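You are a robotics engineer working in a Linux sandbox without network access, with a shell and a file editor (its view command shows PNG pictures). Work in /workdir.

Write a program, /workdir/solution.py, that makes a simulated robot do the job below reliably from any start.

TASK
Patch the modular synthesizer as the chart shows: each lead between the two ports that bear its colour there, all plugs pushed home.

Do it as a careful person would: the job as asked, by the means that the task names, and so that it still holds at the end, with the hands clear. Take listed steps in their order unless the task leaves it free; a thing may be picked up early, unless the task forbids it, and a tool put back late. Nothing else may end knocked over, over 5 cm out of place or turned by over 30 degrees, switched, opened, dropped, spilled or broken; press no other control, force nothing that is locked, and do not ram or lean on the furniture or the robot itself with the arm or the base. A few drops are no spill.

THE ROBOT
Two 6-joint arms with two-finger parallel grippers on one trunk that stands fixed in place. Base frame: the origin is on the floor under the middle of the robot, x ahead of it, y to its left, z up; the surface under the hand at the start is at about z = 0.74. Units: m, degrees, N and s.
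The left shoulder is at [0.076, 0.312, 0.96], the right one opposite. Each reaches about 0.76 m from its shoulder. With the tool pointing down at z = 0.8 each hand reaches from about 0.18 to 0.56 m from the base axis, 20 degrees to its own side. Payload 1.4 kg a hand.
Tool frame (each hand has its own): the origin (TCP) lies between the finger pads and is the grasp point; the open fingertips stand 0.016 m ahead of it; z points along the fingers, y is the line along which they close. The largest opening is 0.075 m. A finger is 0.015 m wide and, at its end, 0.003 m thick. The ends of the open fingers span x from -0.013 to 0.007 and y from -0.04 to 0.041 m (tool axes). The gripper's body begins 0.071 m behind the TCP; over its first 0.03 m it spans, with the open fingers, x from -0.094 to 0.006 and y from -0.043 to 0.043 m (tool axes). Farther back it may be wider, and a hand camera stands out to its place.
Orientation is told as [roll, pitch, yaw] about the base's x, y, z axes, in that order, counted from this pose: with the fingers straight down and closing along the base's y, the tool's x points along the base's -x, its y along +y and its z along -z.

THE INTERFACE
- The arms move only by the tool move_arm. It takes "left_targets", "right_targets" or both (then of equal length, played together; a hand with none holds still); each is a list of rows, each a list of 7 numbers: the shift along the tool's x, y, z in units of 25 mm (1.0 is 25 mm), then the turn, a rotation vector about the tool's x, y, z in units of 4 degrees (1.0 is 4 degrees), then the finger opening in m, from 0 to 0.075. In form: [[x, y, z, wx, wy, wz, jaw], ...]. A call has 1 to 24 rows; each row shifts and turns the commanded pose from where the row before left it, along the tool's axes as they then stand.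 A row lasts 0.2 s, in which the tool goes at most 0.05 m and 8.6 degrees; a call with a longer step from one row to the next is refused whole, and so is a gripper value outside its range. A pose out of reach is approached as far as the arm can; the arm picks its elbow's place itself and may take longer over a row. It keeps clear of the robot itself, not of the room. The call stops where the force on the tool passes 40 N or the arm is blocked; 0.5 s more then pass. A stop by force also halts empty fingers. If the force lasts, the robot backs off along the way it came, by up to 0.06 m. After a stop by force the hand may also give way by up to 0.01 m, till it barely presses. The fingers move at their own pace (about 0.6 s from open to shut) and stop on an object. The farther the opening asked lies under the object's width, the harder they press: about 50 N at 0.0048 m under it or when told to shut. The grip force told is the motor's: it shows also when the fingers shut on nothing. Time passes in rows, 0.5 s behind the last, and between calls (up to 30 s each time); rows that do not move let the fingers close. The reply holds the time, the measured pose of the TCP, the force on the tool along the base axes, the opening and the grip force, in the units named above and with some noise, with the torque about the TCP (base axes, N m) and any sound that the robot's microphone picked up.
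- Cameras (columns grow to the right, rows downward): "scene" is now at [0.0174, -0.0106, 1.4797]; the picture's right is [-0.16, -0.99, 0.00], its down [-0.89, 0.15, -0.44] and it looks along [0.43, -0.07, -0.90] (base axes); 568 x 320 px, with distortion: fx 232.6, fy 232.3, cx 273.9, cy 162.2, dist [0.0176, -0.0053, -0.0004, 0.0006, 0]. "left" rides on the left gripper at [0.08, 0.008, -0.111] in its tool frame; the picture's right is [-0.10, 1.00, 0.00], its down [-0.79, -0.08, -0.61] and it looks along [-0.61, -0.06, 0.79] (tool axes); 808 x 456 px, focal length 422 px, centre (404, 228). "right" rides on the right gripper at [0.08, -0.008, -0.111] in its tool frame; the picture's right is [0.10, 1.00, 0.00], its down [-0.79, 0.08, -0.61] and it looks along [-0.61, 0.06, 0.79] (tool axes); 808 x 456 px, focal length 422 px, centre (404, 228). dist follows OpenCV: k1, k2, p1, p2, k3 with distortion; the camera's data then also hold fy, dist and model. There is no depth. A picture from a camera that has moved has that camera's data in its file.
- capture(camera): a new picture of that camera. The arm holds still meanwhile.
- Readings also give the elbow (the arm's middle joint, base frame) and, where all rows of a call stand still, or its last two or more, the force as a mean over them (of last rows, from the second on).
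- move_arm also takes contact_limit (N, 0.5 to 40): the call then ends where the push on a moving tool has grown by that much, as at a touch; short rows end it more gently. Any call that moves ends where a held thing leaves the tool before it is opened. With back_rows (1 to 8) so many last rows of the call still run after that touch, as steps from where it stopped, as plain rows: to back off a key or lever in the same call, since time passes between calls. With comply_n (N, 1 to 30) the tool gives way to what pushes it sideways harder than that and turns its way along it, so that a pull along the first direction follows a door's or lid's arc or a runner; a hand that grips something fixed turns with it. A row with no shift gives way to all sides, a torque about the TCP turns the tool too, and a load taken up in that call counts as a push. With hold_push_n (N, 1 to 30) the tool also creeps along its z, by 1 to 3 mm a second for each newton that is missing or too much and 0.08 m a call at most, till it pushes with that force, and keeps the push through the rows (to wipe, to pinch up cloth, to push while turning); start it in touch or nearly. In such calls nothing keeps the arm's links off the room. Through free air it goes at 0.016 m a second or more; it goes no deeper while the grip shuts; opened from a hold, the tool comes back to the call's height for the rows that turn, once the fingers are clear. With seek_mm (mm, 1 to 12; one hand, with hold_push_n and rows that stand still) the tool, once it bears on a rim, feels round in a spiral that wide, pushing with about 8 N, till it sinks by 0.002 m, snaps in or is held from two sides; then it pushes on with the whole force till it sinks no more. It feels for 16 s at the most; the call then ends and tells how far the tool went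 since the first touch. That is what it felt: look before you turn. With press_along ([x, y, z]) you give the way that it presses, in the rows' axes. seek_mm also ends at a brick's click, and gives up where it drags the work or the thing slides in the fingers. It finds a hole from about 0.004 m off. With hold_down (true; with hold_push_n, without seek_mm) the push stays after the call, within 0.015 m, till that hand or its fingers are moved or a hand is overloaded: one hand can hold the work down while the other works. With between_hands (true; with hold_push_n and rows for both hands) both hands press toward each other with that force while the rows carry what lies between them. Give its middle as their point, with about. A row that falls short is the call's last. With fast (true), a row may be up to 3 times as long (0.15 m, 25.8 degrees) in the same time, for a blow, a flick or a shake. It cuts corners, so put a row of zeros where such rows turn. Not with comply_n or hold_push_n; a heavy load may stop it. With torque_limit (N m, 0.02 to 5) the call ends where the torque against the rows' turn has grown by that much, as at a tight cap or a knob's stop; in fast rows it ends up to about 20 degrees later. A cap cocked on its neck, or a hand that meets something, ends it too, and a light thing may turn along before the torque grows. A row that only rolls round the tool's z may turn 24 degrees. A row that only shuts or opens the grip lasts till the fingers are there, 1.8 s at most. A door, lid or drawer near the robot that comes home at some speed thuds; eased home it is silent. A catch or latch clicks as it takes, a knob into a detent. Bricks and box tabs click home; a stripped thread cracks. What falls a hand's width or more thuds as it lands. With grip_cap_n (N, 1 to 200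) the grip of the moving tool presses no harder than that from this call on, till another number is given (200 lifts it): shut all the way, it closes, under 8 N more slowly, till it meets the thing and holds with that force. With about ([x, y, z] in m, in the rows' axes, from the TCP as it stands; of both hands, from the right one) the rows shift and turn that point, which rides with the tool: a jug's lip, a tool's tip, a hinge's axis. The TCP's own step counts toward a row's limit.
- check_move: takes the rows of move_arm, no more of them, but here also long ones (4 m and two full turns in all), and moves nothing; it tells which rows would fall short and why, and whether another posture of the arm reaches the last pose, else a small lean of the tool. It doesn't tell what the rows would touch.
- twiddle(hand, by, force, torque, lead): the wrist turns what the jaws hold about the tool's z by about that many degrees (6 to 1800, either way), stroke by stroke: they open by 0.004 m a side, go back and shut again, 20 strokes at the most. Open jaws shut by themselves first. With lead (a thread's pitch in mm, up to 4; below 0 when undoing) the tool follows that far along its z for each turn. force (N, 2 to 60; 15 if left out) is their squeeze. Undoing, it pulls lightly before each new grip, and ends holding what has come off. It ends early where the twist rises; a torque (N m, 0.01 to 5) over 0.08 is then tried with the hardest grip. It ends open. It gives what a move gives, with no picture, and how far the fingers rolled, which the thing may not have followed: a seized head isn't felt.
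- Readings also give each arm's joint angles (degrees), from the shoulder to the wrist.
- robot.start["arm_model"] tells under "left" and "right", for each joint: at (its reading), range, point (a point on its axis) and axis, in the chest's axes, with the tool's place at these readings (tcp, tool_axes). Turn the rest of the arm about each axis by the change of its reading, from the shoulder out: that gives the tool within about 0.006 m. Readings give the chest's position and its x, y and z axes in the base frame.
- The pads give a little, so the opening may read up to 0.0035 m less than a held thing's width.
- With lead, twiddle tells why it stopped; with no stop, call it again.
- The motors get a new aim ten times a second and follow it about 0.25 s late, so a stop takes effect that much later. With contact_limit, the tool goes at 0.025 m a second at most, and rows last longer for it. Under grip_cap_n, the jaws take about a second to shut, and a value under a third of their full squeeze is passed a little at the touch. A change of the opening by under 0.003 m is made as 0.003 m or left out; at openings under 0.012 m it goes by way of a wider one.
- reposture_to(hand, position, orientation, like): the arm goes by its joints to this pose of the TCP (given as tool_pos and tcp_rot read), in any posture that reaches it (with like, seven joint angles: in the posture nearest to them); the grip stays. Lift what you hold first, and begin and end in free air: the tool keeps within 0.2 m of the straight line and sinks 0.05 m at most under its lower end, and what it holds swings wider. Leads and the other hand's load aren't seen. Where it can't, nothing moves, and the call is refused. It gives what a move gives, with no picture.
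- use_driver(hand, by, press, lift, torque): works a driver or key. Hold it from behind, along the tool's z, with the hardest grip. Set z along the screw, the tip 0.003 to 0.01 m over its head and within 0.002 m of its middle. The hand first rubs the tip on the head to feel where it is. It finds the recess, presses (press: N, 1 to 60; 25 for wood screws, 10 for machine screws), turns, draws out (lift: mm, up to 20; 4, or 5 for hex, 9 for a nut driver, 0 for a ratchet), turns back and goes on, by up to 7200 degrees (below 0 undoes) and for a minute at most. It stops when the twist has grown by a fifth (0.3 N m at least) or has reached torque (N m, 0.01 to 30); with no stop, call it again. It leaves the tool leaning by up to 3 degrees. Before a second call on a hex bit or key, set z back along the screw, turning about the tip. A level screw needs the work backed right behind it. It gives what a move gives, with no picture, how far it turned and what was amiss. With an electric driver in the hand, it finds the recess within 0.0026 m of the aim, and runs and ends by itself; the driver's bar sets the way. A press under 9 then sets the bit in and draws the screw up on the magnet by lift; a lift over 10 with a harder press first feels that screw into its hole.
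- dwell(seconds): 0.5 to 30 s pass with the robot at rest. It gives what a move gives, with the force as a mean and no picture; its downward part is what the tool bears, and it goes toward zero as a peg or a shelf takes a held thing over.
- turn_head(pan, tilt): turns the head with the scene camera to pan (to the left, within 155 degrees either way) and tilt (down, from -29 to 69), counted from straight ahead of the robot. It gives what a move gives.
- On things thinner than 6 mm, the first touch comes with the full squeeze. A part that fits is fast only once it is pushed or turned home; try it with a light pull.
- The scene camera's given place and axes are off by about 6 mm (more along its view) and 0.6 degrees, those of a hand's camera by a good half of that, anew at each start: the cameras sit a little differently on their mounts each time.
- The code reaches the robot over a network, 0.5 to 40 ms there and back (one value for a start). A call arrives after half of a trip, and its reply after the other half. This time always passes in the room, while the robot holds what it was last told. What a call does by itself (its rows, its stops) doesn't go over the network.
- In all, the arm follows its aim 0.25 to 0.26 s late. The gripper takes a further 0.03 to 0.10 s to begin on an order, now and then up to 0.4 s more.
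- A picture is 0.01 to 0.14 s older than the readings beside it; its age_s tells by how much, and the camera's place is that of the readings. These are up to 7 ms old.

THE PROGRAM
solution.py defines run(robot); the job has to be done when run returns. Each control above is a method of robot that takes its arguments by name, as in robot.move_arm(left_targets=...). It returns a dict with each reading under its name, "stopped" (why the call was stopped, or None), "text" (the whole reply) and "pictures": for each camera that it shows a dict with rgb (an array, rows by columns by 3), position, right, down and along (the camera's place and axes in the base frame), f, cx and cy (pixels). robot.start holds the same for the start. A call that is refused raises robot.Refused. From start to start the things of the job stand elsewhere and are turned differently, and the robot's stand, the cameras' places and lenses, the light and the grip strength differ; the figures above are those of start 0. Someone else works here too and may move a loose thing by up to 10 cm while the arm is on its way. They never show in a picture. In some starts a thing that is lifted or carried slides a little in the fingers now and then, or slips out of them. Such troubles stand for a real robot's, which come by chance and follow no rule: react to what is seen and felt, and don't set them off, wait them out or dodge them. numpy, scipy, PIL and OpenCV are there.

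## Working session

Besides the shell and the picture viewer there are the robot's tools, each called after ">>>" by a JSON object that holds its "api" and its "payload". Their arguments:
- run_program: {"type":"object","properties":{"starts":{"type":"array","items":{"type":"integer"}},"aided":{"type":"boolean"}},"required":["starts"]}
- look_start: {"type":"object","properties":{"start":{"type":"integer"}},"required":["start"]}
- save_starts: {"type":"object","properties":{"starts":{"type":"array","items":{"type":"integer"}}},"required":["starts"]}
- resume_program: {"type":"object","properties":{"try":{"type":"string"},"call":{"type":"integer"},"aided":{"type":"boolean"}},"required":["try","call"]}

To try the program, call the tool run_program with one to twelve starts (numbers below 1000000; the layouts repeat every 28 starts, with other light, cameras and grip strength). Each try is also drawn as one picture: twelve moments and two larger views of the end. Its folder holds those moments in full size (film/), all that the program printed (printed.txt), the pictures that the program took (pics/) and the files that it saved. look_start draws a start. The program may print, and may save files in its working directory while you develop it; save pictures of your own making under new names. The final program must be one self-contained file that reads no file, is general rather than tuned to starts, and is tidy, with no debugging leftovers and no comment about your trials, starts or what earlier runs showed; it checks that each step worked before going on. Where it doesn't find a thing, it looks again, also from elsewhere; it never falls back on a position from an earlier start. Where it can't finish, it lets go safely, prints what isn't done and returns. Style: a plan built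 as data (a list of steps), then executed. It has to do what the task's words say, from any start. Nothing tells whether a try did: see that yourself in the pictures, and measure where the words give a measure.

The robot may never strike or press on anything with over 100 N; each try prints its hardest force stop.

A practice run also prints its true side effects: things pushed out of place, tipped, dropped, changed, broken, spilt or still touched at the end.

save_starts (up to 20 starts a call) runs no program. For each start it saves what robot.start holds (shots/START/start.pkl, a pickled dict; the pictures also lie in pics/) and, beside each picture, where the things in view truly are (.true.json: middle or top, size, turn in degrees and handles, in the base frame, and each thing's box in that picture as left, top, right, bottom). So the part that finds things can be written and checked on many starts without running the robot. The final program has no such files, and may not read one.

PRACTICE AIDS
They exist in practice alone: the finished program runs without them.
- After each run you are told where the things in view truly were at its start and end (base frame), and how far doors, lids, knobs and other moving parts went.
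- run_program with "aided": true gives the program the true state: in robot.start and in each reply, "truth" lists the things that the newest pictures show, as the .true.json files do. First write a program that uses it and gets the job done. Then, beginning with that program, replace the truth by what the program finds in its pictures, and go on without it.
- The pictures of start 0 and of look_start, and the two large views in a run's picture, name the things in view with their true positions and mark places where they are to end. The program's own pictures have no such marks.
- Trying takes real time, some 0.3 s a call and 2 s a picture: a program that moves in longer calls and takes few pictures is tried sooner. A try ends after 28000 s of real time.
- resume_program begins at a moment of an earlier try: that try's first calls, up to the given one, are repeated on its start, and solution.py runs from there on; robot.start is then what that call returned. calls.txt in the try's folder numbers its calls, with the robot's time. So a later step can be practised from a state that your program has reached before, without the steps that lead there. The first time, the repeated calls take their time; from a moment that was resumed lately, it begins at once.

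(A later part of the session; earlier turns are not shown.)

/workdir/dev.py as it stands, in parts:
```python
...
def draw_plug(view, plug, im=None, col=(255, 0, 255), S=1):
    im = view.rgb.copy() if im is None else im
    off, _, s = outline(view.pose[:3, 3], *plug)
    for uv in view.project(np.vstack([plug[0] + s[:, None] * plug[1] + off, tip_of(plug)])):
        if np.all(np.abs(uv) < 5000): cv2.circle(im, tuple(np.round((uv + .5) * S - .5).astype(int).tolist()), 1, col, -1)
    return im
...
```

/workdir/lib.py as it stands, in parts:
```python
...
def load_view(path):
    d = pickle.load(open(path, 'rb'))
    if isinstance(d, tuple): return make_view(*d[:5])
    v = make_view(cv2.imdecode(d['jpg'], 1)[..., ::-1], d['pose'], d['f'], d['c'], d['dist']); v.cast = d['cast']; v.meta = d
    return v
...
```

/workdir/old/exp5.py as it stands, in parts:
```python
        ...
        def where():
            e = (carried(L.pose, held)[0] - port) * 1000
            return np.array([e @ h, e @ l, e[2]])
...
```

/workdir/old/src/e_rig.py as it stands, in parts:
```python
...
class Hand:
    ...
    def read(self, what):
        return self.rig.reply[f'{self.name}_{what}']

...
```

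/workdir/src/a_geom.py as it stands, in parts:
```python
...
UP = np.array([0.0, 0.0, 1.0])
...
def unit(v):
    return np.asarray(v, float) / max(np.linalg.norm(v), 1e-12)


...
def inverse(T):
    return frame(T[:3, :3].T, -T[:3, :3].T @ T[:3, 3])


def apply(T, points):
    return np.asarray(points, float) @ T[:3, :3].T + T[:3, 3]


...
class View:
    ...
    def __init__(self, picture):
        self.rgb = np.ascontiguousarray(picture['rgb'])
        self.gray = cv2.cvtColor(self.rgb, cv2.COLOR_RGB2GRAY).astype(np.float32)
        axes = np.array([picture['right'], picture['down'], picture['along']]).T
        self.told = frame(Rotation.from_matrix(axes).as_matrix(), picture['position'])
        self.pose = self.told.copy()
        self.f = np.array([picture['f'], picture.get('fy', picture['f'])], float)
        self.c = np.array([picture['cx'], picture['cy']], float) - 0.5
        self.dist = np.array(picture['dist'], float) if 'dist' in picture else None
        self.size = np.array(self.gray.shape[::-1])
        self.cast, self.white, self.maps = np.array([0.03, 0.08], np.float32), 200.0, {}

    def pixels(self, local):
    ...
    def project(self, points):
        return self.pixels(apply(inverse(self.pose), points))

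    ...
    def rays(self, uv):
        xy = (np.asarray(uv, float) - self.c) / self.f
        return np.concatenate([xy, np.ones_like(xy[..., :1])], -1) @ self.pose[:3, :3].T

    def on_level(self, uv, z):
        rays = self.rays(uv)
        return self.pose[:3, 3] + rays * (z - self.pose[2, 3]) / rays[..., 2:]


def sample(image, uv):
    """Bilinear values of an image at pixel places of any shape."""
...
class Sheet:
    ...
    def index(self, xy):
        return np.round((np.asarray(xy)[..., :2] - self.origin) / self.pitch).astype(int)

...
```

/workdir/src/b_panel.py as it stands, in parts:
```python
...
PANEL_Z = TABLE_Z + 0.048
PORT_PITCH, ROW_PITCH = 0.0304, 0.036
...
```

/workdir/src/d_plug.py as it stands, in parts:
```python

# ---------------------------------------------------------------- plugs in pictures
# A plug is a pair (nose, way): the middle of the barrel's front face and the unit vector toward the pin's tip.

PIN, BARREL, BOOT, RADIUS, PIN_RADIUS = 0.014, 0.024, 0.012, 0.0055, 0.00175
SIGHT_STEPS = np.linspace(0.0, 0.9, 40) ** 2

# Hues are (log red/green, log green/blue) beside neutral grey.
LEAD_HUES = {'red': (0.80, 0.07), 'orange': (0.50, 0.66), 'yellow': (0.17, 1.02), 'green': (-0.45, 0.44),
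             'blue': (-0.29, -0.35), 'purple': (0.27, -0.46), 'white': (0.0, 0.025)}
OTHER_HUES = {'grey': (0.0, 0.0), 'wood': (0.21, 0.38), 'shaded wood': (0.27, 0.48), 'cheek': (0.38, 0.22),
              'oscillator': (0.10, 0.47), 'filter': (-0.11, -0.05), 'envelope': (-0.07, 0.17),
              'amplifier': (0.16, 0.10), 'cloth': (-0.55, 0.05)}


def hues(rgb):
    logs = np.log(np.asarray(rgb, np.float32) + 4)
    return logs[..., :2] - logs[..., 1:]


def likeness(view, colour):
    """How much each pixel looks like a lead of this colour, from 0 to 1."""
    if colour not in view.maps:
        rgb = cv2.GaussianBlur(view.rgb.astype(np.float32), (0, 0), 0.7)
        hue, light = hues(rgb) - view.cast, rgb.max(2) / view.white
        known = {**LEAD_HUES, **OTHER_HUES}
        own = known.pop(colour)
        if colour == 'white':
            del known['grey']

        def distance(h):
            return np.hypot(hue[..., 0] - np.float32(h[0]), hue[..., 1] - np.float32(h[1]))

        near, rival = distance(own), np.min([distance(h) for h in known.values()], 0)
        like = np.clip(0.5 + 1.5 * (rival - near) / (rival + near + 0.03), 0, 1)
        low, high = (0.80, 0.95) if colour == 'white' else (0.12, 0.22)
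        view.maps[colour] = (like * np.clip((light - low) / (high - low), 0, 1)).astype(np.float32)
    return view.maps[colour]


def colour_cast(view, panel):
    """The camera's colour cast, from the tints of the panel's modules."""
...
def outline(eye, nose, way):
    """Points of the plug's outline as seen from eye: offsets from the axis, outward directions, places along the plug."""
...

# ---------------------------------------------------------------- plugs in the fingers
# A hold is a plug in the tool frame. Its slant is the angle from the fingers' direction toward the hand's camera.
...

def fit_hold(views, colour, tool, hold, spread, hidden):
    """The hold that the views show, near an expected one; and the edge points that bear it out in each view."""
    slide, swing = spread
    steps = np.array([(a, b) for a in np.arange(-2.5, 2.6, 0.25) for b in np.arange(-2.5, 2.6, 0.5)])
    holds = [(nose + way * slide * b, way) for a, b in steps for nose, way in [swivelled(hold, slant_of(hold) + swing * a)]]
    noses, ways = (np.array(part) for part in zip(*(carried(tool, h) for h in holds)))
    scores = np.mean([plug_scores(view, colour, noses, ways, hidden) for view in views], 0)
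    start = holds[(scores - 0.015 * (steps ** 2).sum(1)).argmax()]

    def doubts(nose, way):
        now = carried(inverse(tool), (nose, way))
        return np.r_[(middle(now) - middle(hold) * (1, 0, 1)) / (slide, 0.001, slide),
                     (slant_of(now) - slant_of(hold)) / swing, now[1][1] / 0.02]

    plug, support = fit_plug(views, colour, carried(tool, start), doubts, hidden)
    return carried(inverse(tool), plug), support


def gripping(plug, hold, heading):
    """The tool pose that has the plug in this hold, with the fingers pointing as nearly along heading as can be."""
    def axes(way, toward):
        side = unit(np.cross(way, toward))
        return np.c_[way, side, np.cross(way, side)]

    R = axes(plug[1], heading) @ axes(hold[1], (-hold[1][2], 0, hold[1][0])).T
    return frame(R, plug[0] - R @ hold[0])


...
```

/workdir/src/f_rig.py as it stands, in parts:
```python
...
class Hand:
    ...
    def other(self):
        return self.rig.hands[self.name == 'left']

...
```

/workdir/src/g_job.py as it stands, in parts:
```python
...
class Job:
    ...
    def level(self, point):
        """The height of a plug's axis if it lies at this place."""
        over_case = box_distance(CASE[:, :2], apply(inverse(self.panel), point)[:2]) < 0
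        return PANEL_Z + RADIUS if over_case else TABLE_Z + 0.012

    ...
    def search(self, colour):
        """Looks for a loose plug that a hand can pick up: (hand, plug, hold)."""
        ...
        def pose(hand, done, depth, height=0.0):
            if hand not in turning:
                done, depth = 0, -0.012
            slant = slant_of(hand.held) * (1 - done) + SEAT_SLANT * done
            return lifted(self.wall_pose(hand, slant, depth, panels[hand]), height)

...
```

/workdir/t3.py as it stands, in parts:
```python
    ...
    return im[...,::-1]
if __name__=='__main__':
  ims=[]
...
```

View /workdir/view/a.png

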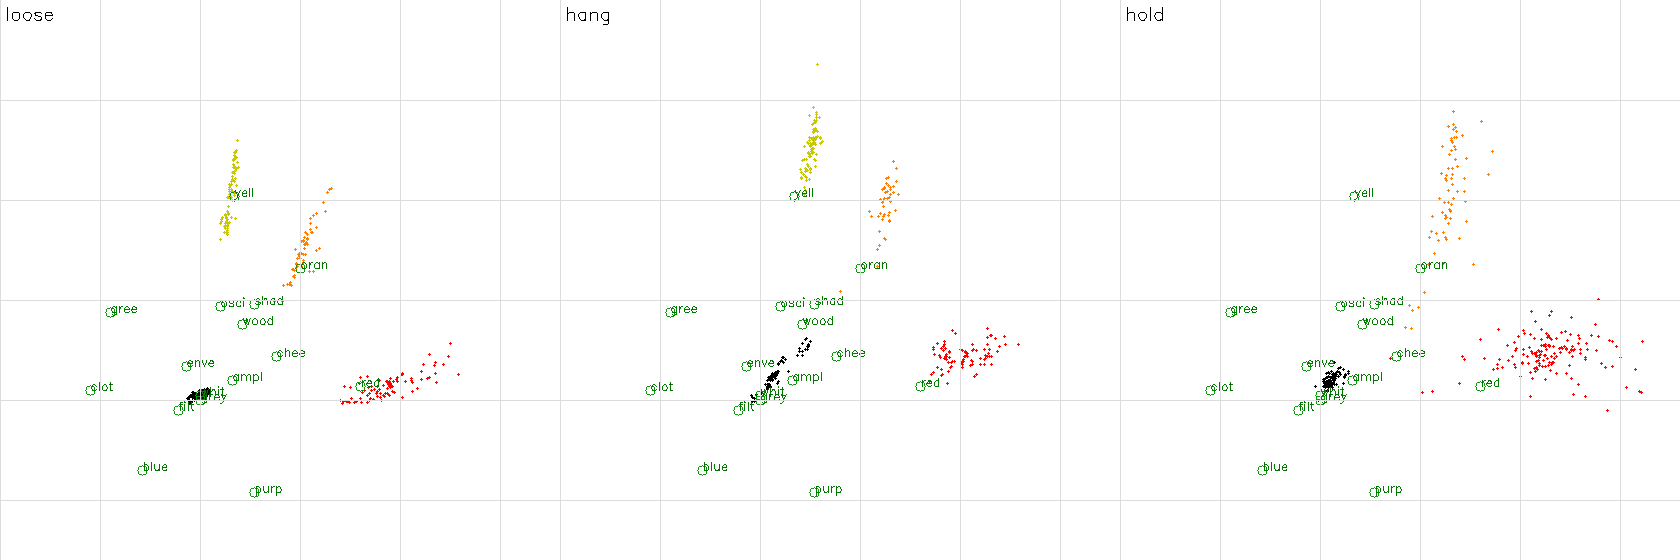

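```bash
cd /workdir && cp -r src old/src_034 && python3 - <<'E'
s=open('src/d_plug.py').read()
tail=s[s.index('# ---------------------------------------------------------------- plugs in the fingers'):]
head='''

# ---------------------------------------------------------------- plugs in pictures
# A plug is a pair (nose, way): the middle of the barrel's front face and the unit vector toward the pin's tip.
# A pair of arrays of them is a batch of guesses.

PIN, BARREL, BOOT, RADIUS, PIN_RADIUS = 0.014, 0.024, 0.012, 0.0055, 0.00175

# Hues are (log red/green, log green/blue) beside neutral grey, in full light and in shade.
LEAD_HUES = {'red': ((0.75, 0.02), (1.40, 0.30)), 'orange': ((0.47, 0.62), (0.70, 1.40)),
             'yellow': ((0.13, 0.88), (0.28, 1.50)), 'green': ((-0.45, 0.44), (-0.65, 0.85)),
             'blue': ((-0.29, -0.35), (-0.60, -0.50)), 'purple': ((0.27, -0.46), (0.50, -0.50)),
             'white': ((-0.01, 0.01), (0.09, 0.16))}
OTHER_HUES = {'wood': ((0.21, 0.38), (0.31, 0.56)), 'cheek': ((0.33, 0.20), (0.42, 0.26)),
              'oscillator': ((0.10, 0.47), (0.13, 0.62)), 'filter': ((-0.11, -0.05), (-0.14, -0.04)),
              'envelope': ((-0.07, 0.17), (-0.09, 0.26)), 'amplifier': ((0.16, 0.10), (0.24, 0.16)),
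              'cloth': ((-0.50, 0.05), (-0.80, 0.10))}


def middle(plug):
    return plug[0] - plug[1] * BARREL / 2


def tip_of(plug):
    return plug[0] + plug[1] * PIN


def carried(T, plug):
    return apply(T, plug[0]), plug[1] @ T[:3, :3].T


def hues(rgb):
    logs = np.log(np.asarray(rgb, np.float32) + 4)
    return logs[..., :2] - logs[..., 1:]


def likeness(view, colour):
    """How much each pixel looks like a lead of this colour, from 0 to 1."""
    if colour not in view.maps:
        rgb = cv2.GaussianBlur(view.rgb.astype(np.float32), (0, 0), 0.7)
        hue = hues(rgb) - view.cast

        def distance(ends):
            lit, span = np.float32(ends[0]), np.float32(np.subtract(*ends[::-1]))
            a, b = hue[..., 0] - lit[0], hue[..., 1] - lit[1]
            share = np.clip((a * span[0] + b * span[1]) / (span @ span), 0, 1)
            return cv2.magnitude(a - share * span[0], b - share * span[1])

        others = {**LEAD_HUES, **OTHER_HUES}
        near = distance(others.pop(colour))
        rival = np.min([distance(ends) for ends in others.values()], 0)
        like = np.clip(0.5 + 1.5 * (rival - near) / (rival + near + 0.06), 0, 1)
        view.maps[colour] = like * np.clip((rgb.max(2) - 20) / 20, 0, 1)
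    return view.maps[colour]


def edge_field(view):
    """For each pixel, how clear an edge is there, as a vector at twice the angle of its normal."""
    if 'edges' not in view.maps:
        rgb = cv2.GaussianBlur(view.rgb.astype(np.float32), (0, 0), 0.7)
        gx, gy = (cv2.Scharr(rgb, -1, *order) / 32 for order in ((1, 0), (0, 1)))
        xx, yy, xy = (gx * gx).mean(2), (gy * gy).mean(2), (gx * gy).mean(2)
        size = np.sqrt(xx + yy) + 1e-3
        usual = EA * cv2.GaussianBlur(size, (0, 0), ES) + EB * (cv2.GaussianBlur(view.gray, (0, 0), 4) + 30) + EC * size
        view.maps['edges'] = np.dstack([xx - yy, 2 * xy]) / (size * usual)[..., None]
    return view.maps['edges']
EA, EB, EC, ES = 1.2, 0.025, 0.5, 3


def colour_cast(view, panel):
    """The camera's colour cast, from the tints of the panel's modules."""
    offs = []
    for k, name in ((2, 'filter'), (3, 'envelope'), (4, 'amplifier')):
        spots = [(x, (4 - 2 * k) * PORT_PITCH + y, 0)
                 for x in (0.011, 0.014, 0.05, 0.054) for y in (-0.025, -0.004, 0.004, 0.025)]
        offs.append(np.median(hues(sample(view.rgb, view.project(apply(panel, spots)))), 0) - OTHER_HUES[name][0])
    return np.median(offs, 0).astype(np.float32)


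def outline_table():
    """Points round a plug's outline: places, tangents, weights, and whether they border its coloured body.
    The axes are: along the plug, across the line of sight, to the rim's foremost point, and forward as seen."""
    rows = []
    for side in (1, -1):
        rows += [(s, side * RADIUS, 0, 0, -side, 0, 0, 0, 0.7, 1) for s in np.arange(-0.0015, -0.023, -0.003)]
        rows += [(-BARREL - s, side * (0.004 - 0.1 * s), 0, 0, -side, -0.1, 0, 0, 0.7, 1) for s in (0.003, 0.0055, 0.008, 0.0105)]
        rows += [(s, side * PIN_RADIUS, 0, 0, -side, 0, 0, 0, 0.9, 0) for s in (0.0055, 0.0075, 0.0095, 0.0115)]
        for s, angles, weight in ((0, (27, 38, 50), 1.3), (-BARREL, (120,), 2.0)):
            rows += [(s, RADIUS * np.sin(a), RADIUS * np.cos(a), 0, 0, np.cos(a), -np.sin(a), 0, weight, 1)
                     for a in np.radians(angles) * side]
        rows += [(PIN - PIN_RADIUS, PIN_RADIUS * np.sin(a), 0, PIN_RADIUS * np.cos(a), 0, np.cos(a), 0, -np.sin(a), 1.2, 0)
                 for a in np.radians([15, 50]) * side]
    table = np.float32(rows)
    return table[:, :4], table[:, 4:8], table[:, 8], table[:, 9]


PLACES, TANGENTS, WEIGHTS, ON_BODY = outline_table()


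def outlines(view, guesses):
    """The outlines of guessed plugs in a hand's picture: pixels, outward normals, and pixels per metre."""
    nose, way = (np.float32(part) for part in carried(inverse(view.pose), guesses))
    sight = unit(nose)
    facing = (way * sight).sum(1, keepdims=True)
    axes = np.stack([way, unit(np.cross(way, sight)), unit(facing * way - sight) * np.where(facing < 0, -1, 1),
                     unit(way - facing * sight)], 1).astype(np.float32)
    points, tangents = nose[:, None] + PLACES @ axes, TANGENTS @ axes
    depths = np.maximum(points[..., 2:], 0.02)
    xy = points[..., :2] / depths
    normals = unit((tangents[..., :2] - xy * tangents[..., 2:])[..., ::-1] * np.float32([-1, 1]))
    return xy * np.float32(view.f) + np.float32(view.c), normals, np.float32(view.f[0]) / depths


def agreement(view, colour, guesses):
    """How the picture bears out guessed plugs: the sums of (edges, their weights, colour, its weights)."""
    uv, normals, scale = outlines(view, guesses)
    free = sample(view.free, uv) * WEIGHTS
    field, like = sample(edge_field(view), uv), likeness(view, colour)
    nx, ny = normals[..., 0], normals[..., 1]
    edges = field[..., 0] * (nx * nx - ny * ny) + field[..., 1] * 2 * nx * ny
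    tint = sample(like, uv - normals * scale * 0.0013) - 0.6 * sample(like, uv + normals * scale * 0.0013)
    return np.array([(edges * free).sum(1), free.sum(1), (tint * free) @ ON_BODY, free @ ON_BODY])


def plug_scores(views, colour, guesses):
    """How well guessed plugs agree with the pictures, up to about 1."""
    edges, edge_weights, tint, tint_weights = sum(agreement(view, colour, guesses) for view in views)
    return 0.65 * edges / (edge_weights + 4) + 0.45 * tint / (tint_weights + 4)


def scatter(plug, shifts, tilts, count, seed=0):
    """Guesses round a plug, the first being the plug itself. The rows of shifts and tilts are standard deviations."""
    draws = np.random.default_rng(seed).normal(size=(2, count, 3))
    draws[:, 0] = 0
    ways = unit(plug[1] + draws[1] @ tilts)
    return middle(plug) + draws[0] @ shifts + ways * BARREL / 2, ways


def pick(guesses, k):
    return guesses[0][k], guesses[1][k]


def climb(merit, plug, shifts, tilts, rounds=7, count=150):
    """Improves a plug by ever closer guesses round it: (merit, plug)."""
    for k in range(rounds):
        guesses = scatter(plug, shifts * 0.72 ** k, tilts * 0.72 ** k, count, k)
        merits = merit(guesses)
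        plug = pick(guesses, merits.argmax())
    return merits.max(), plug


def front_runners(merits, guesses, count, apart):
    """The best guesses whose ends lie apart from each other."""
    ends, merits = np.c_[tip_of(guesses), guesses[0] - guesses[1] * BARREL], merits.copy()
    for _ in range(count):
        k = merits.argmax()
        yield pick(guesses, k)
        merits[np.linalg.norm(ends - ends[k], axis=1) < apart] = -np.inf


def best_of(results):
    return max(results, key=lambda result: result[0])


def sight_axes(view, plug):
    """Unit vectors across the plug as the camera sees it, along it, and away from the camera."""
    away = unit(middle(plug) - view.pose[:3, 3])
    across = unit(np.cross(plug[1], away))
    return np.array([across, np.cross(away, across), away])


def spot_plugs(view, colour, level):
    """Likely plugs of a colour, taken to lie at about the height level(point): a list of (score, plug), best first."""
    blobs = likeness(view, colour) > 0.5
    if colour == 'white':
        pale = view.rgb.min(2)
        blobs &= pale > 1.18 * cv2.morphologyEx(pale, cv2.MORPH_OPEN, np.ones((55, 55), np.uint8)) + 8
    thickness = cv2.distanceTransform(blobs.astype(np.uint8), cv2.DIST_L2, 5)
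    headings, shifts = np.mgrid[0:2 * np.pi:np.pi / 36, 0.004:0.0221:0.0015].reshape(2, -1)
    ways = np.c_[np.cos(headings), np.sin(headings), 0 * headings]
    found = []
    for _ in range(40):
        _, depth, _, uv = cv2.minMaxLoc(thickness)
        if depth < 2.5:
            break
        cv2.circle(thickness, uv, int(max(depth * 1.5, 3)), 0, -1)
        point = view.on_level(uv, level(view.on_level(uv, PANEL_Z)))
        distance = apply(inverse(view.pose), point)[2]
        if distance < 0.05 or not 0.5 < depth * distance / (view.f[0] * RADIUS) < 1.7:
            continue

        def merit(guesses):
            off_level = ((middle(guesses)[:, 2] - point[2]) / 0.004) ** 2 + (guesses[1][:, 2] / 0.1) ** 2
            return plug_scores([view], colour, guesses) - 0.01 * off_level

        guesses = point + shifts[:, None] * ways, ways
        merits = merit(guesses)
        if merits.max() > 0.28:
            plug = pick(guesses, merits.argmax())
            found.append(climb(merit, plug, sight_axes(view, plug) * [[0.0006], [0.0012], [0.002]], np.diag([0.05, 0.05, 0.02])))
    distinct = []
    for score, plug in sorted(found, key=lambda item: -item[0]):
        if all(np.linalg.norm(middle(plug) - middle(other)) > 0.016 for _, other in distinct):
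            distinct.append((score, plug))
    return distinct


def find_hanging(views, colour, expected, spread):
    """The best hanging plug within some spreads (m, radians) of an expected one: (score, plug)."""
    def merit(guesses, seen=views):
        doubt = np.hypot(np.linalg.norm(middle(guesses) - middle(expected), axis=1) / spread[0],
                         np.linalg.norm(guesses[1] - expected[1], axis=1) / spread[1])
        return plug_scores(seen, colour, guesses) - 0.03 * doubt

    axes = sight_axes(views[0], expected)
    guesses = scatter(expected, axes * [[spread[0]], [0.6 * spread[0]], [0]], axes * [[spread[1]], [0], [0]], 12000)
    results = []
    for plug in front_runners(merit(guesses, views[:1]), guesses, 8, 0.005):
        axes = sight_axes(views[0], plug)
        plug = climb(lambda g: merit(g, views[:1]), plug, axes * [[0.001], [0.001], [0.005]], axes * [[0.05], [0], [0]], 3)[1]
        line = scatter(plug, axes * [[0], [0.0006], [spread[0]]], axes * [[0], [0], [spread[1]]], 1200 * len(views) - 900)
        results.append(climb(merit, pick(line, merit(line).argmax()), axes * [[0.0006], [0.0008], [0.002]], axes * 0.04))
    return best_of(results)


def mask_fingers(view, hands, point):
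    """Notes where the hands (tool pose, opening) hide from the camera what lies as far off as the point."""
    grid = np.stack(np.meshgrid(*(np.arange(0, n, 2) for n in view.size)), -1) + 0.5
    near = np.linalg.norm(grid - view.project(point), axis=2) < 130
    eye = view.pose[:3, 3]
    points = eye + view.rays(grid[near]) * apply(inverse(view.pose), point)[2]
    hidden = np.zeros(near.shape, bool)
    for tool, opening in hands:
        start, local = apply(inverse(tool), eye), apply(inverse(tool), points)
        x, y, z = np.float32(local[:, None] + np.linspace(0, 0.9, 40)[:, None] ** 2 * (start - local)[:, None]).T
        back, out = 0.017 - z, np.abs(y) - opening / 2
        finger = (back > 0) & (back < 0.09) & (x < 0.008) & (x > -0.008 - 0.55 * back) & (out > -0.001)
        body = (back > 0.08) & (back < 0.2) & (x < 0.012) & (x > -0.095) & (out < 0.045)
        hidden[near] |= (finger & (out < 0.005 + 0.33 * back) | body).any(0)
    view.free = view.frame_mask() * cv2.resize(np.float32(~hidden), tuple(view.size))


'''
a=tail.index('def fit_hold'); b=tail.index('def gripping')
tail=tail[:a]+'''def fit_hold(views, colour, tool, hold, spread):
    """The hold that the views show, within some spreads (m, degrees) of an expected one: (score, hold)."""
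    slide, swing = spread[0], np.radians(spread[1])

    def merit(holds):
        doubts = np.c_[(middle(holds) - middle(hold) * (1, 0, 1)) / (slide, 0.0007, slide),
                       (holds[1] - hold[1] * (1, 0, 1)) / (swing, 0.015, swing)]
        return plug_scores(views, colour, carried(tool, holds)) - 0.03 * np.linalg.norm(doubts, axis=1)

    guesses = scatter(hold, np.diag([slide, 0.0003, slide]) * 1.3, np.diag([swing, 0, swing]) * 1.3, 6000)
    return best_of(climb(merit, start, np.diag([0.0007, 0.0004, 0.0007]), np.diag([0.04, 0.01, 0.04]))
                   for start in front_runners(merit(guesses), guesses, 5, 0.003))


'''+tail[b:]
open('src/d_plug.py','w').write(head+tail)
def sub(path, old, new):
    s=open(path).read(); assert s.count(old)==1,(path,old,s.count(old)); open(path,'w').write(s.replace(old,new))
A='src/a_geom.py'
sub(A,"    return np.asarray(v, float) / max(np.linalg.norm(v), 1e-12)","    return v / np.sqrt(np.einsum('...i,...i', v, v) + 1e-20)[..., None]")
sub(A,"        self.cast, self.white, self.maps = np.array([0.03, 0.08], np.float32), 200.0, {}\n","""        self.cast, self.maps = np.array([0.03, 0.08], np.float32), {}
        self.free = self.frame_mask()       # 0 where something hides what is looked for

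    def frame_mask(self):
        return np.pad(np.ones(self.size[::-1] - 4, np.float32), 2)
""")
sub('dev.py',"""    off, _, s = outline(view.pose[:3, 3], *plug)
    for uv in view.project(np.vstack([plug[0] + s[:, None] * plug[1] + off, tip_of(plug)])):""","""    for uv in outlines(view, (plug[0][None], plug[1][None]))[0][0]:""")
E
grep -n "unit(" src/b_panel.py src/c_arm.py src/e_chart.py src/f_rig.py src/g_job.py
cat > t7.py <<'E'
from lib import *
import re,time,sys
def montage(items,cols,W,H,S,out='view/a.png'):
    ims=[]
    for name,v,pl in items:
        im=cv2.resize(v.rgb,None,fx=S,fy=S,interpolation=cv2.INTER_CUBIC if S>1 else cv2.INTER_AREA)
        for p in pl: draw_plug(v,p,im,S=S)
        c=v.project(middle(pl[0])) if pl else v.size/2
        w,h=int(min(W,808)*S),int(min(H,456)*S)
        x=int(np.clip(c[0]*S-w/2,0,im.shape[1]-w)); y=int(np.clip(c[1]*S-h/2,0,im.shape[0]-h))
        im=im[y:y+h,x:x+w,::-1].copy(); cv2.putText(im,name,(4,14),0,.45,(0,0,0),3); cv2.putText(im,name,(4,14),0,.45,(255,255,255),1)
        ims.append(np.pad(im,((0,2),(0,2),(0,0))))
    while len(ims)%cols: ims.append(0*ims[0])
    cv2.imwrite(out,np.vstack([np.hstack(ims[i:i+cols]) for i in range(0,len(ims),cols)]))
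if __name__=='__main__':
  items=[]
  for f in sorted(glob.glob('runs/034*/v*loose*.pkl'))[:40:2]:
    c=f.split('_')[-1].strip('+.pkl') if 0 else re.search(r'loose_([a-z]+)',f)[1]
    v=load_view(f); t=time.time(); r=spot_plugs(v,c,lambda p:0.752)
    print(f[9:],round(time.time()-t,2),[(round(float(s),2),*np.round(middle(p)*1000,1).tolist()) for s,p in r[:3]], [np.round(middle(p)*1000,1).tolist() for p in v.meta['plugs'][:1]])
    if r: items.append((f[9:],v,[p for s,p in r if s>0.45]))
  montage(items[:15],5,220,200,1.5)
E
python3 t7.py
```

```text
src/c_arm.py:20:        self.axes = np.array([unit(chest[:3, :3] @ model['axis'][i]) for i in self.used])
start0/v0029_loose_white.pkl 0.16 [] []
start0/v0033_loose_white.pkl 0.24 [(0.35, 438.0, -380.5, 751.8), (0.34, 377.5, -390.0, 752.2), (0.34, 185.8, -283.3, 753.1)] [[305.6, -253.5, 753.5]]
start0/v0129_loose_yellow.pkl 0.19 [(0.61, 373.9, -253.2, 751.5), (0.59, 335.6, -253.8, 750.4)] [[374.0, -253.3, 751.4]]
start0/v0133_loose_yellow.pkl 0.22 [(0.72, 336.6, -255.0, 756.3), (0.58, 375.3, -253.8, 752.4)] [[336.8, -254.9, 753.8]]
start13/v0031_loose_white.pkl 0.1 [] [[284.9, -325.1, 752.0]]
start13/v0035_loose_white.pkl 0.57 [(0.52, 323.0, -332.3, 753.7), (0.5, 285.0, -327.4, 752.9), (0.46, 195.5, -413.1, 755.2)] []
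start13/v0042_loose_white.pkl 0.37 [(0.43, 192.4, -446.0, 756.3), (0.4, 459.1, -468.4, 754.8), (0.36, 201.7, -342.8, 752.3)] [[324.1, -331.2, 752.9]]
start13/v0049_loose_white.pkl 0.09 [] [[284.6, -326.1, 752.3]]
start13/v0053_loose_white.pkl 0.57 [(0.54, 323.1, -331.6, 755.6), (0.5, 285.2, -326.8, 753.3), (0.46, 196.0, -410.4, 754.3)] []
start13/v0060_loose_white.pkl 0.4 [(0.42, 189.6, -450.3, 754.3), (0.41, 461.0, -465.8, 754.0), (0.39, 286.7, -466.9, 751.8)] [[324.3, -331.4, 752.2]]
start13/v0067_loose_white.pkl 0.09 [] [[284.6, -325.8, 752.2]]
start13/v0071_loose_white.pkl 0.57 [(0.5, 285.4, -327.0, 753.7), (0.5, 323.3, -331.7, 755.0), (0.46, 193.9, -418.8, 753.5)] []
start5/v0031_loose_white.pkl 0.09 [] [[321.7, -331.5, 751.3]]
start5/v0035_loose_white.pkl 0.53 [(0.51, 321.0, -332.0, 754.8), (0.5, 283.0, -333.4, 753.8), (0.47, 206.2, -434.3, 753.0)] []
start5/v0042_loose_white.pkl 0.23 [] []
start5/v0046_loose_white.pkl 0.08 [] [[284.9, -331.7, 750.5]]
start5/v0050_loose_white.pkl 0.56 [(0.52, 320.9, -334.0, 754.4), (0.5, 282.8, -335.2, 754.6), (0.46, 206.2, -433.9, 754.5)] []
start5/v0057_loose_white.pkl 0.38 [(0.42, 207.8, -473.4, 754.1), (0.38, 479.6, -445.1, 754.5), (0.37, 476.9, -364.9, 753.3)] [[322.5, -332.2, 750.9]]
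start5/v0064_loose_white.pkl 0.09 [] [[321.9, -332.0, 751.3]]
start5/v0071_loose_white.pkl 0.08 [] [[321.3, -333.0, 752.3]]
```

```bash
cd /workdir && python3 - <<'E'
s=open('src/d_plug.py').read()
s=s.replace("pale > 1.18 * cv2.morphologyEx(pale, cv2.MORPH_OPEN, np.ones((55, 55), np.uint8)) + 8","pale > 1.3 * cv2.medianBlur(pale, 121)")
open('src/d_plug.py','w').write(s)
E
python3 t7.py; cat > t8.py <<'E'
from lib import *
ims=[]
for f in ('034_start13/v0035_loose_white','034_start0/v0067_hang_white','034_start0/v0091_seat_white_left+','034_start0/v0091_seat_white_left'):
    v=load_view(f'runs/{f}.pkl'); e=np.linalg.norm(edge_field(v),axis=2)
    ims.append(np.hstack([x[20:300,200:620] for x in (v.rgb[...,::-1],np.dstack([np.clip(e*200,0,255).astype(np.uint8)]*3),np.dstack([(likeness(v,'white')*255).astype(np.uint8)]*3))]))
cv2.imwrite('view/b.png',np.vstack(ims))
E
python3 t8.py
```

```text
start0/v0029_loose_white.pkl 0.67 [(0.45, 544.0, 202.7, 752.4), (0.36, 206.5, 250.7, 752.8), (0.36, 55.9, 304.8, 752.3)] []
start0/v0033_loose_white.pkl 0.6 [(0.51, 305.6, -253.6, 753.4), (0.46, 267.0, -253.9, 753.0), (0.38, 203.4, -372.0, 750.4)] [[305.6, -253.5, 753.5]]
start0/v0129_loose_yellow.pkl 0.26 [(0.61, 373.9, -253.2, 751.5), (0.59, 335.6, -253.8, 750.4)] [[374.0, -253.3, 751.4]]
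start0/v0133_loose_yellow.pkl 0.28 [(0.72, 336.6, -255.0, 756.3), (0.58, 375.3, -253.8, 752.4)] [[336.8, -254.9, 753.8]]
start13/v0031_loose_white.pkl 0.67 [(0.5, 285.2, -325.2, 753.3), (0.49, 323.2, -329.8, 753.1), (0.47, 571.3, -240.6, 752.1)] [[284.9, -325.1, 752.0]]
start13/v0035_loose_white.pkl 0.48 [(0.53, 322.9, -332.4, 754.7), (0.5, 285.1, -327.5, 753.7), (0.41, 471.8, -390.3, 750.7)] []
start13/v0042_loose_white.pkl 0.69 [(0.49, 324.1, -331.0, 752.9), (0.47, 285.8, -326.4, 752.1), (0.42, 191.4, -449.4, 754.8)] [[324.1, -331.2, 752.9]]
start13/v0049_loose_white.pkl 0.66 [(0.51, 284.7, -326.1, 752.7), (0.5, 322.7, -330.6, 752.5), (0.47, 570.3, -240.4, 751.2)] [[284.6, -326.1, 752.3]]
start13/v0053_loose_white.pkl 0.64 [(0.54, 323.2, -331.5, 754.8), (0.5, 285.2, -326.8, 753.0), (0.4, 473.1, -389.3, 750.0)] []
start13/v0060_loose_white.pkl 0.66 [(0.5, 324.2, -331.2, 753.2), (0.45, 285.6, -326.2, 750.3), (0.42, 189.4, -450.7, 753.7)] [[324.3, -331.4, 752.2]]
start13/v0067_loose_white.pkl 0.66 [(0.51, 322.5, -330.5, 752.8), (0.5, 284.7, -325.8, 752.4), (0.48, 569.6, -241.4, 752.0)] [[284.6, -325.8, 752.2]]
start13/v0071_loose_white.pkl 0.64 [(0.51, 285.3, -327.0, 753.4), (0.5, 323.3, -331.7, 754.9), (0.41, 472.2, -389.1, 750.8)] []
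start5/v0031_loose_white.pkl 0.7 [(0.53, 321.8, -331.7, 753.1), (0.53, 283.7, -333.0, 753.8), (0.44, 563.1, -243.4, 752.4)] [[321.7, -331.5, 751.3]]
start5/v0035_loose_white.pkl 0.56 [(0.51, 320.9, -331.9, 754.4), (0.5, 283.0, -333.4, 754.1), (0.42, 478.2, -365.7, 750.9)] []
start5/v0042_loose_white.pkl 0.44 [(0.36, 645.1, 116.8, 752.4), (0.31, 60.7, 190.1, 751.9)] []
start5/v0046_loose_white.pkl 0.6 [(0.49, 283.7, -327.7, 754.0), (0.48, 323.1, -330.1, 749.9), (0.43, 548.0, -22.1, 752.8)] [[284.9, -331.7, 750.5]]
start5/v0050_loose_white.pkl 0.56 [(0.52, 320.9, -334.0, 754.5), (0.5, 282.6, -335.1, 753.4), (0.4, 476.6, -369.1, 752.2)] []
start5/v0057_loose_white.pkl 0.65 [(0.49, 322.3, -332.1, 752.9), (0.47, 283.1, -333.3, 749.5), (0.42, 208.0, -475.8, 754.8)] [[322.5, -332.2, 750.9]]
start5/v0064_loose_white.pkl 0.71 [(0.52, 322.0, -332.5, 755.0), (0.52, 283.6, -333.6, 753.1), (0.42, 564.8, -262.5, 752.9)] [[321.9, -332.0, 751.3]]
start5/v0071_loose_white.pkl 0.69 [(0.53, 321.2, -332.5, 752.5), (0.52, 283.0, -333.8, 753.1), (0.42, 564.3, -262.8, 752.6)] [[321.3, -333.0, 752.3]]
```

View /workdir/view/a.png

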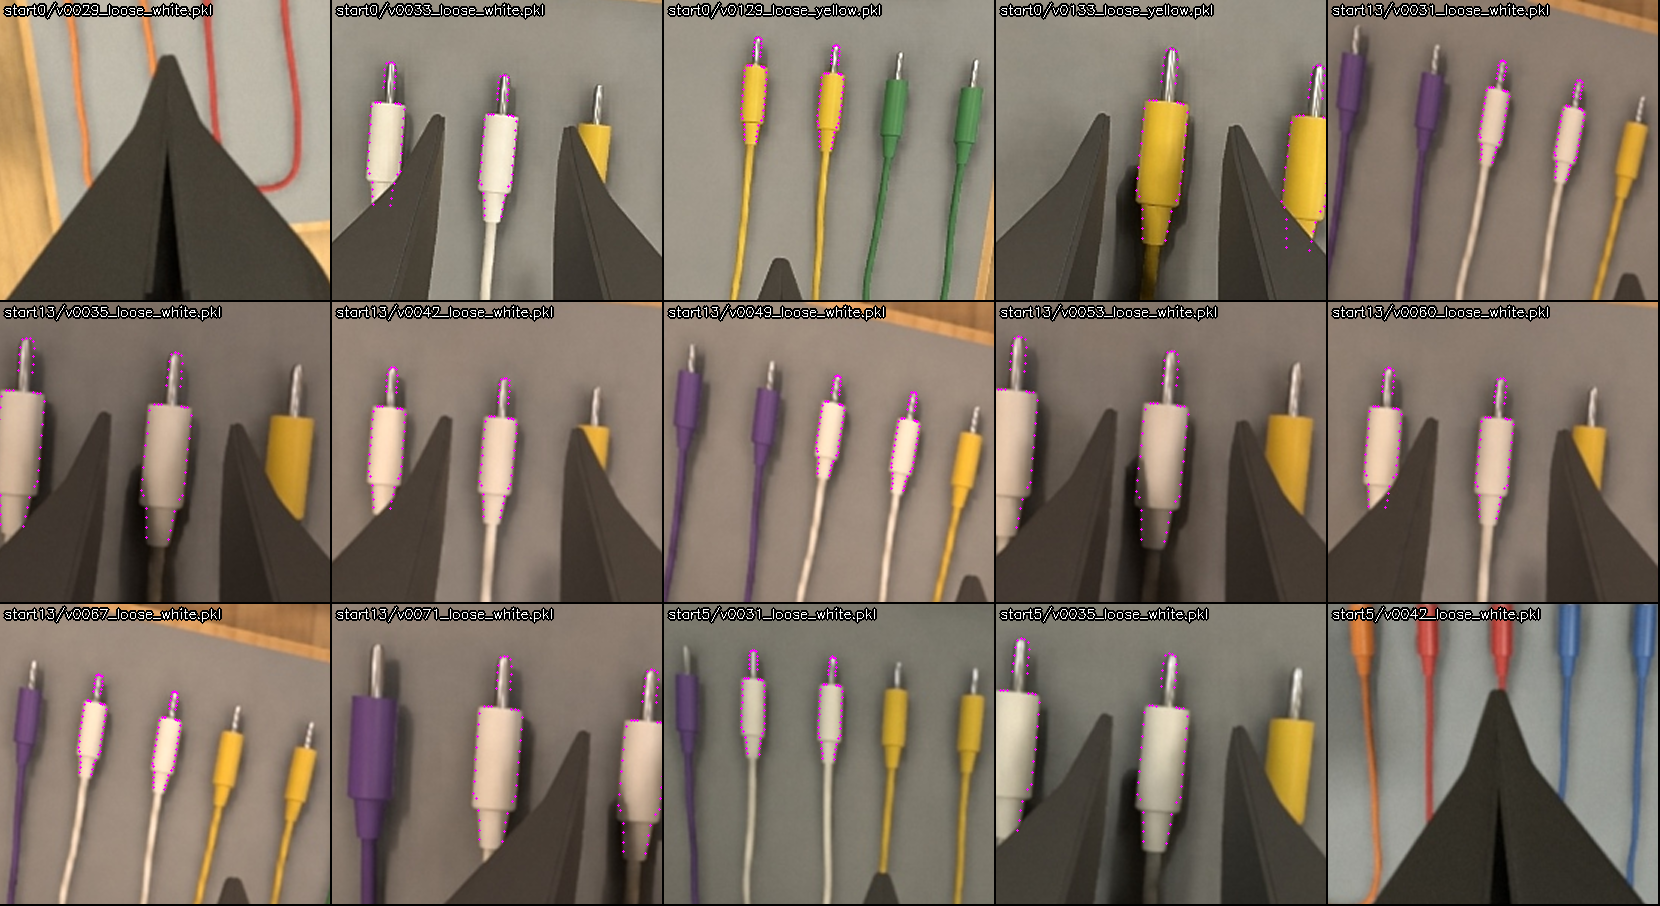

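View /workdir/view/b.png

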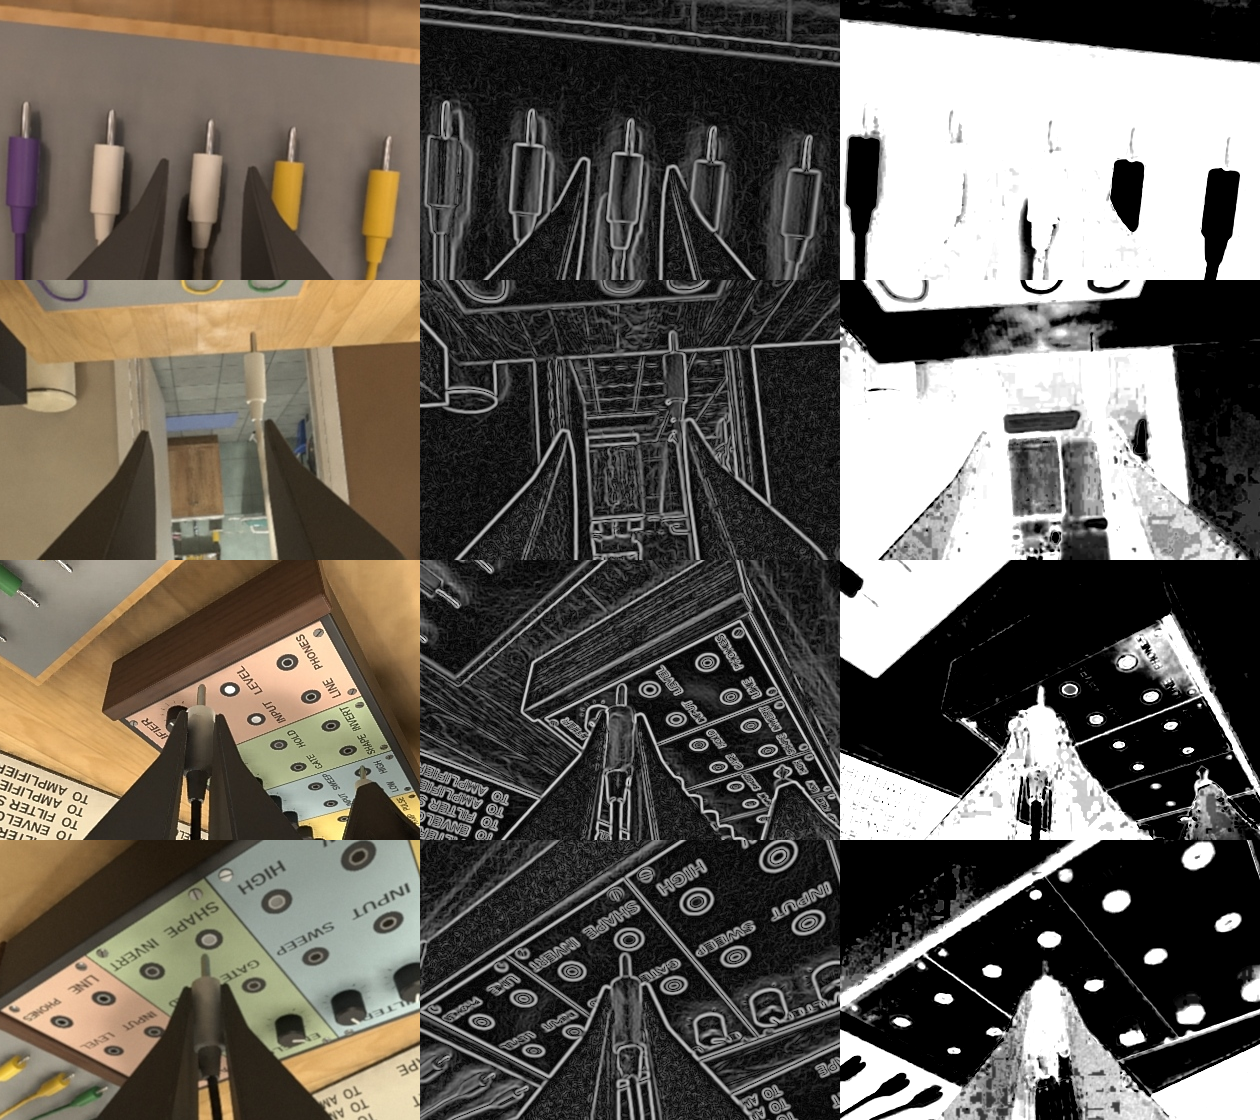

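```bash
cd /workdir && python3 - <<'E'
s=open('src/d_plug.py').read()
old=s[s.index("    blobs = likeness(view, colour) > 0.5"):s.index("    headings, shifts = np.mgrid")]
s=s.replace(old,"""    if colour == 'white':
        pale = view.rgb.min(2)
        view.maps[colour] = likeness(view, colour) * np.float32(np.clip(4 * pale.astype(float) / (cv2.medianBlur(pale, 121) + 5.0) - 4.3, 0, 1))
    thickness = cv2.distanceTransform(np.uint8(likeness(view, colour) > 0.5), cv2.DIST_L2, 5)
""")
open('src/d_plug.py','w').write(s)
E
python3 t7.py | cut -c1-150; cat > t9.py <<'E'
from t7 import *
items=[]
for run in ('033_start0','034_start0'):
  fs=sorted(glob.glob(f'runs/{run}/v*hang*.pkl'))
  for f in fs:
    if '+' in f: continue
    c=re.search(r'hang_([a-z]+)',f)[1]
    v=load_view(f); pair=os.path.exists(f[:-4]+'+.pkl')
    vs=[v,load_view(f[:-4]+'+.pkl')] if pair else [v]
    t=time.time()
    if pair:
        ref=v.meta['plugs'][0]; exp=(ref[0]+(0.012,-0.008,0.006),-UP); s,p=find_hanging(vs,c,exp,(0.02,0.15))
    else: s,p=find_hanging(vs,c,p,(0.005,0.06))
    tr=[x for x in v.meta.get('truth',[]) if x[0].startswith(c) and np.linalg.norm(x[1]-middle(p))<0.05]
    print(f[9:],round(time.time()-t,2),round(float(s),2),np.round(middle(p)*1000,1),np.round(p[1],2),'old',np.round((middle(v.meta['plugs'][0])-middle(p))*1000,1),tr and (np.round((tr[-1][1]-middle(p))*1000,1),tr[-1][2]))
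    items+=[(f[16:22]+f' {s:.2f}',x,[p]) for x in vs]
montage(items,10,130,170,1.25)
E
python3 t9.py
```

```text
start0/v0029_loose_white.pkl 0.63 [(0.49, 531.8, 198.7, 753.4), (0.48, 54.8, 303.5, 751.4), (0.39, 391.1, 385.9, 752.1)] []
start0/v0033_loose_white.pkl 0.62 [(0.7, 305.9, -253.4, 752.7), (0.62, 267.1, -254.0, 753.1), (0.5, 291.5, -333.5, 751.8)] [[305.6, -253.5, 753.5]]
start0/v0129_loose_yellow.pkl 0.24 [(0.61, 373.9, -253.2, 751.5), (0.59, 335.6, -253.8, 750.4)] [[374.0, -253.3, 751.4]]
start0/v0133_loose_yellow.pkl 0.27 [(0.72, 336.6, -255.0, 756.3), (0.58, 375.3, -253.8, 752.4)] [[336.8, -254.9, 753.8]]
start13/v0031_loose_white.pkl 0.65 [(0.72, 285.3, -325.3, 754.5), (0.71, 323.1, -330.4, 753.7), (0.61, 597.3, -235.9, 752.2)] [[284.9, -325.1, 752.0]]
start13/v0035_loose_white.pkl 0.64 [(0.66, 323.1, -331.9, 752.7), (0.61, 284.4, -327.5, 751.7), (0.48, 330.7, -365.0, 752.8)] []
start13/v0042_loose_white.pkl 0.67 [(0.7, 324.2, -331.2, 753.4), (0.65, 286.0, -326.8, 754.0), (0.44, 216.0, -430.1, 752.3)] [[324.1, -331.2, 752.9]]
start13/v0049_loose_white.pkl 0.59 [(0.73, 284.6, -326.3, 753.0), (0.72, 322.6, -331.0, 753.9), (0.63, 585.7, -238.3, 752.1)] [[284.6, -326.1, 752.3]]
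start13/v0053_loose_white.pkl 0.53 [(0.62, 323.3, -331.5, 753.8), (0.61, 284.8, -326.8, 753.1), (0.48, 333.4, -365.2, 753.6)] []
start13/v0060_loose_white.pkl 0.69 [(0.7, 324.3, -331.3, 753.1), (0.62, 285.5, -326.2, 749.8), (0.44, 213.0, -429.9, 752.7)] [[324.3, -331.4, 752.2]]
start13/v0067_loose_white.pkl 0.63 [(0.74, 322.6, -331.1, 754.6), (0.72, 284.9, -326.3, 755.2), (0.62, 569.9, -241.2, 751.8)] [[284.6, -325.8, 752.2]]
start13/v0071_loose_white.pkl 0.67 [(0.61, 323.3, -331.6, 754.3), (0.61, 285.1, -326.9, 752.7), (0.46, 330.9, -364.1, 756.3)] []
start5/v0031_loose_white.pkl 0.68 [(0.75, 321.7, -331.8, 753.4), (0.75, 283.3, -333.1, 752.7), (0.53, 562.8, -243.1, 751.6)] [[321.7, -331.5, 751.3]]
start5/v0035_loose_white.pkl 0.65 [(0.67, 321.0, -331.9, 754.0), (0.62, 282.0, -333.1, 751.1), (0.41, 372.5, -349.5, 751.8)] []
start5/v0042_loose_white.pkl 0.38 [(0.33, 416.1, 363.9, 751.9), (0.31, 248.0, 515.4, 752.2)] []
start5/v0046_loose_white.pkl 0.62 [(0.71, 284.8, -332.1, 748.7), (0.68, 323.5, -330.5, 748.9), (0.5, 550.4, -21.8, 753.5)] [[284.9, -331.7, 750.5]]
start5/v0050_loose_white.pkl 0.52 [(0.68, 320.9, -333.9, 753.9), (0.62, 281.5, -334.8, 750.4), (0.41, 338.1, -391.4, 752.6)] []
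start5/v0057_loose_white.pkl 0.6 [(0.69, 322.3, -332.2, 753.4), (0.65, 283.1, -333.4, 750.5), (0.45, 308.2, -417.1, 753.1)] [[322.5, -332.2, 750.9]]
start5/v0064_loose_white.pkl 0.68 [(0.75, 321.9, -332.4, 753.1), (0.74, 283.9, -333.9, 754.6), (0.48, 567.2, -297.1, 752.8)] [[321.9, -332.0, 751.3]]
start5/v0071_loose_white.pkl 0.6 [(0.76, 321.3, -333.0, 754.9), (0.75, 282.9, -333.9, 753.8), (0.49, 566.8, -297.7, 752.3)] [[321.3, -333.0, 752.3]]
start0/v0047_hang_red.pkl 0.72 0.61 [364.6 206.7 935.6] [-0.01 -0.07 -1.  ] old [ 0.1 -0.  -0. ] []
start0/v0049_hang_red.pkl 0.42 0.66 [365.4 205.3 935.2] [-0.05 -0.16 -0.99] old [ 1.1  2.3 -0.6] []
start0/v0053_hang_red.pkl 0.38 0.7 [365.1 207.  935.5] [-0.09 -0.24 -0.97] old [ 2.3  4.6 -1.3] []
start0/v0057_hang_red.pkl 0.37 0.71 [365.6 208.  935.9] [-0.1  -0.25 -0.96] old [ 1.8  3.4 -1.2] []
start0/v0107_hang_red.pkl 0.7 0.6 [374.7 167.8 962.3] [ 0.18  0.37 -0.91] old [-0.2 -0.3  0.5] []
start0/v0109_hang_red.pkl 0.38 0.68 [375.3 167.5 961.5] [ 0.19  0.39 -0.9 ] old [2.5 4.6 1.5] []
start0/v0113_hang_red.pkl 0.4 0.7 [375.6 169.  961.3] [ 0.18  0.37 -0.91] old [3.2 6.2 2.4] []
start0/v0117_hang_red.pkl 0.39 0.74 [376.9 169.1 961.6] [ 0.18  0.36 -0.92] old [3.8 7.2 0.1] []
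start0/v0181_hang_orange.pkl 0.78 0.58 [369.8 196.1 929.9] [ 0.07  0.08 -0.99] old [ 0.2  1.1 -1. ] []
start0/v0183_hang_orange.pkl 0.39 0.55 [371.9 207.3 921.8] [ 0.13  0.11 -0.99] old [-1.8 -3.4  0.6] []
start0/v0187_hang_orange.pkl 0.39 0.66 [373.7 205.7 920.8] [ 0.12  0.1  -0.99] old [0.7 1.4 0.2] []
start0/v0190_hang_orange.pkl 0.39 0.67 [374.5 206.9 920.2] [ 0.09  0.06 -0.99] old [ 1.3  2.6 -0.4] []
start0/v0048_hang_white.pkl 0.77 0.56 [ 363.9 -211.2  931.5] [ 0.    0.05 -1.  ] old [ 0.2 -0.5 -0.1] []
start0/v0050_hang_white.pkl 0.38 0.67 [ 364.4 -210.4  929.6] [ 0.    0.05 -1.  ] old [ 0.2 -0.2  0.5] []
start0/v0052_hang_white.pkl 0.37 0.67 [ 363.5 -208.3  930.4] [ 0.02  0.02 -1.  ] old [-10.6  -8.3  -7.8] []
start0/v0054_hang_white.pkl 0.36 0.61 [ 359.1 -209.7  929.2] [ 0.08  0.02 -1.  ] old [-15.2 -12.8 -10.5] []
start0/v0067_hang_white.pkl 0.69 0.5 [ 369.1 -206.9  929.6] [ 0.02  0.05 -1.  ] old [ 9.2 -6.6 -5. ] []
start0/v0069_hang_white.pkl 0.36 0.69 [ 369.1 -203.7  927.7] [ 0.02  0.08 -1.  ] old [13.2 -8.1  2.6] []
start0/v0071_hang_white.pkl 0.36 0.63 [ 369.  -206.1  928.1] [ 0.02  0.09 -1.  ] old [ 4.8 -9.9  7.6] []
start0/v0073_hang_white.pkl 0.36 0.7 [ 368.8 -206.7  927.9] [ 0.02  0.09 -1.  ] old [ 4.9 -8.8 -1.4] []
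start0/v0147_hang_yellow.pkl 0.64 0.59 [ 373.2 -213.6  930.8] [ 0.06  0.   -1.  ] old [-0.3  0.2  0. ] (array([ 3.8, -5.4, -2.8]), 3)
start0/v0149_hang_yellow.pkl 0.35 0.52 [ 376.  -214.5  929.3] [ 0.07 -0.02 -1.  ] old [ 1.6 -3.4  0. ] (array([ 1. , -4.5, -1.3]), 3)
start0/v0151_hang_yellow.pkl 0.36 0.6 [ 375.8 -214.3  929.3] [ 0.06 -0.02 -1.  ] old [ 3.4 -6.9 -0.6] (array([ 2.2, -6.7, -1.3]), 3)
start0/v0153_hang_yellow.pkl 0.35 0.56 [ 380.3 -220.9  931.4] [ 0.05 -0.02 -1.  ] old [ 5.1 -9.8 -1.8] (array([  5.7, -11.1,  -2.4]), 5)
start0/v0165_hang_yellow.pkl 0.7 0.55 [ 374.6 -217.1  932.4] [ 0.06 -0.01 -1.  ] old [-0.3  0.4 -0.8] (array([ 2.4, -4.9, -4.4]), 3)
start0/v0167_hang_yellow.pkl 0.37 0.53 [ 374.6 -216.4  929.7] [ 0.06 -0.04 -1.  ] old [ 4.1 -7.3 -0.5] (array([ 2.4, -5.6, -1.7]), 3)
start0/v0169_hang_yellow.pkl 0.36 0.61 [ 374.4 -218.   929.7] [ 0.06 -0.04 -1.  ] old [  5.8 -10.8  -1.7] (array([ 7.6, -9. , -1.7]), 3)
start0/v0171_hang_yellow.pkl 0.36 0.51 [ 385.7 -233.1  934. ] [ 0.04 -0.01 -1.  ] old [ 0.9 -1.1 -0. ] (array([ 6.3, -8.9, -2. ]), 5)
```

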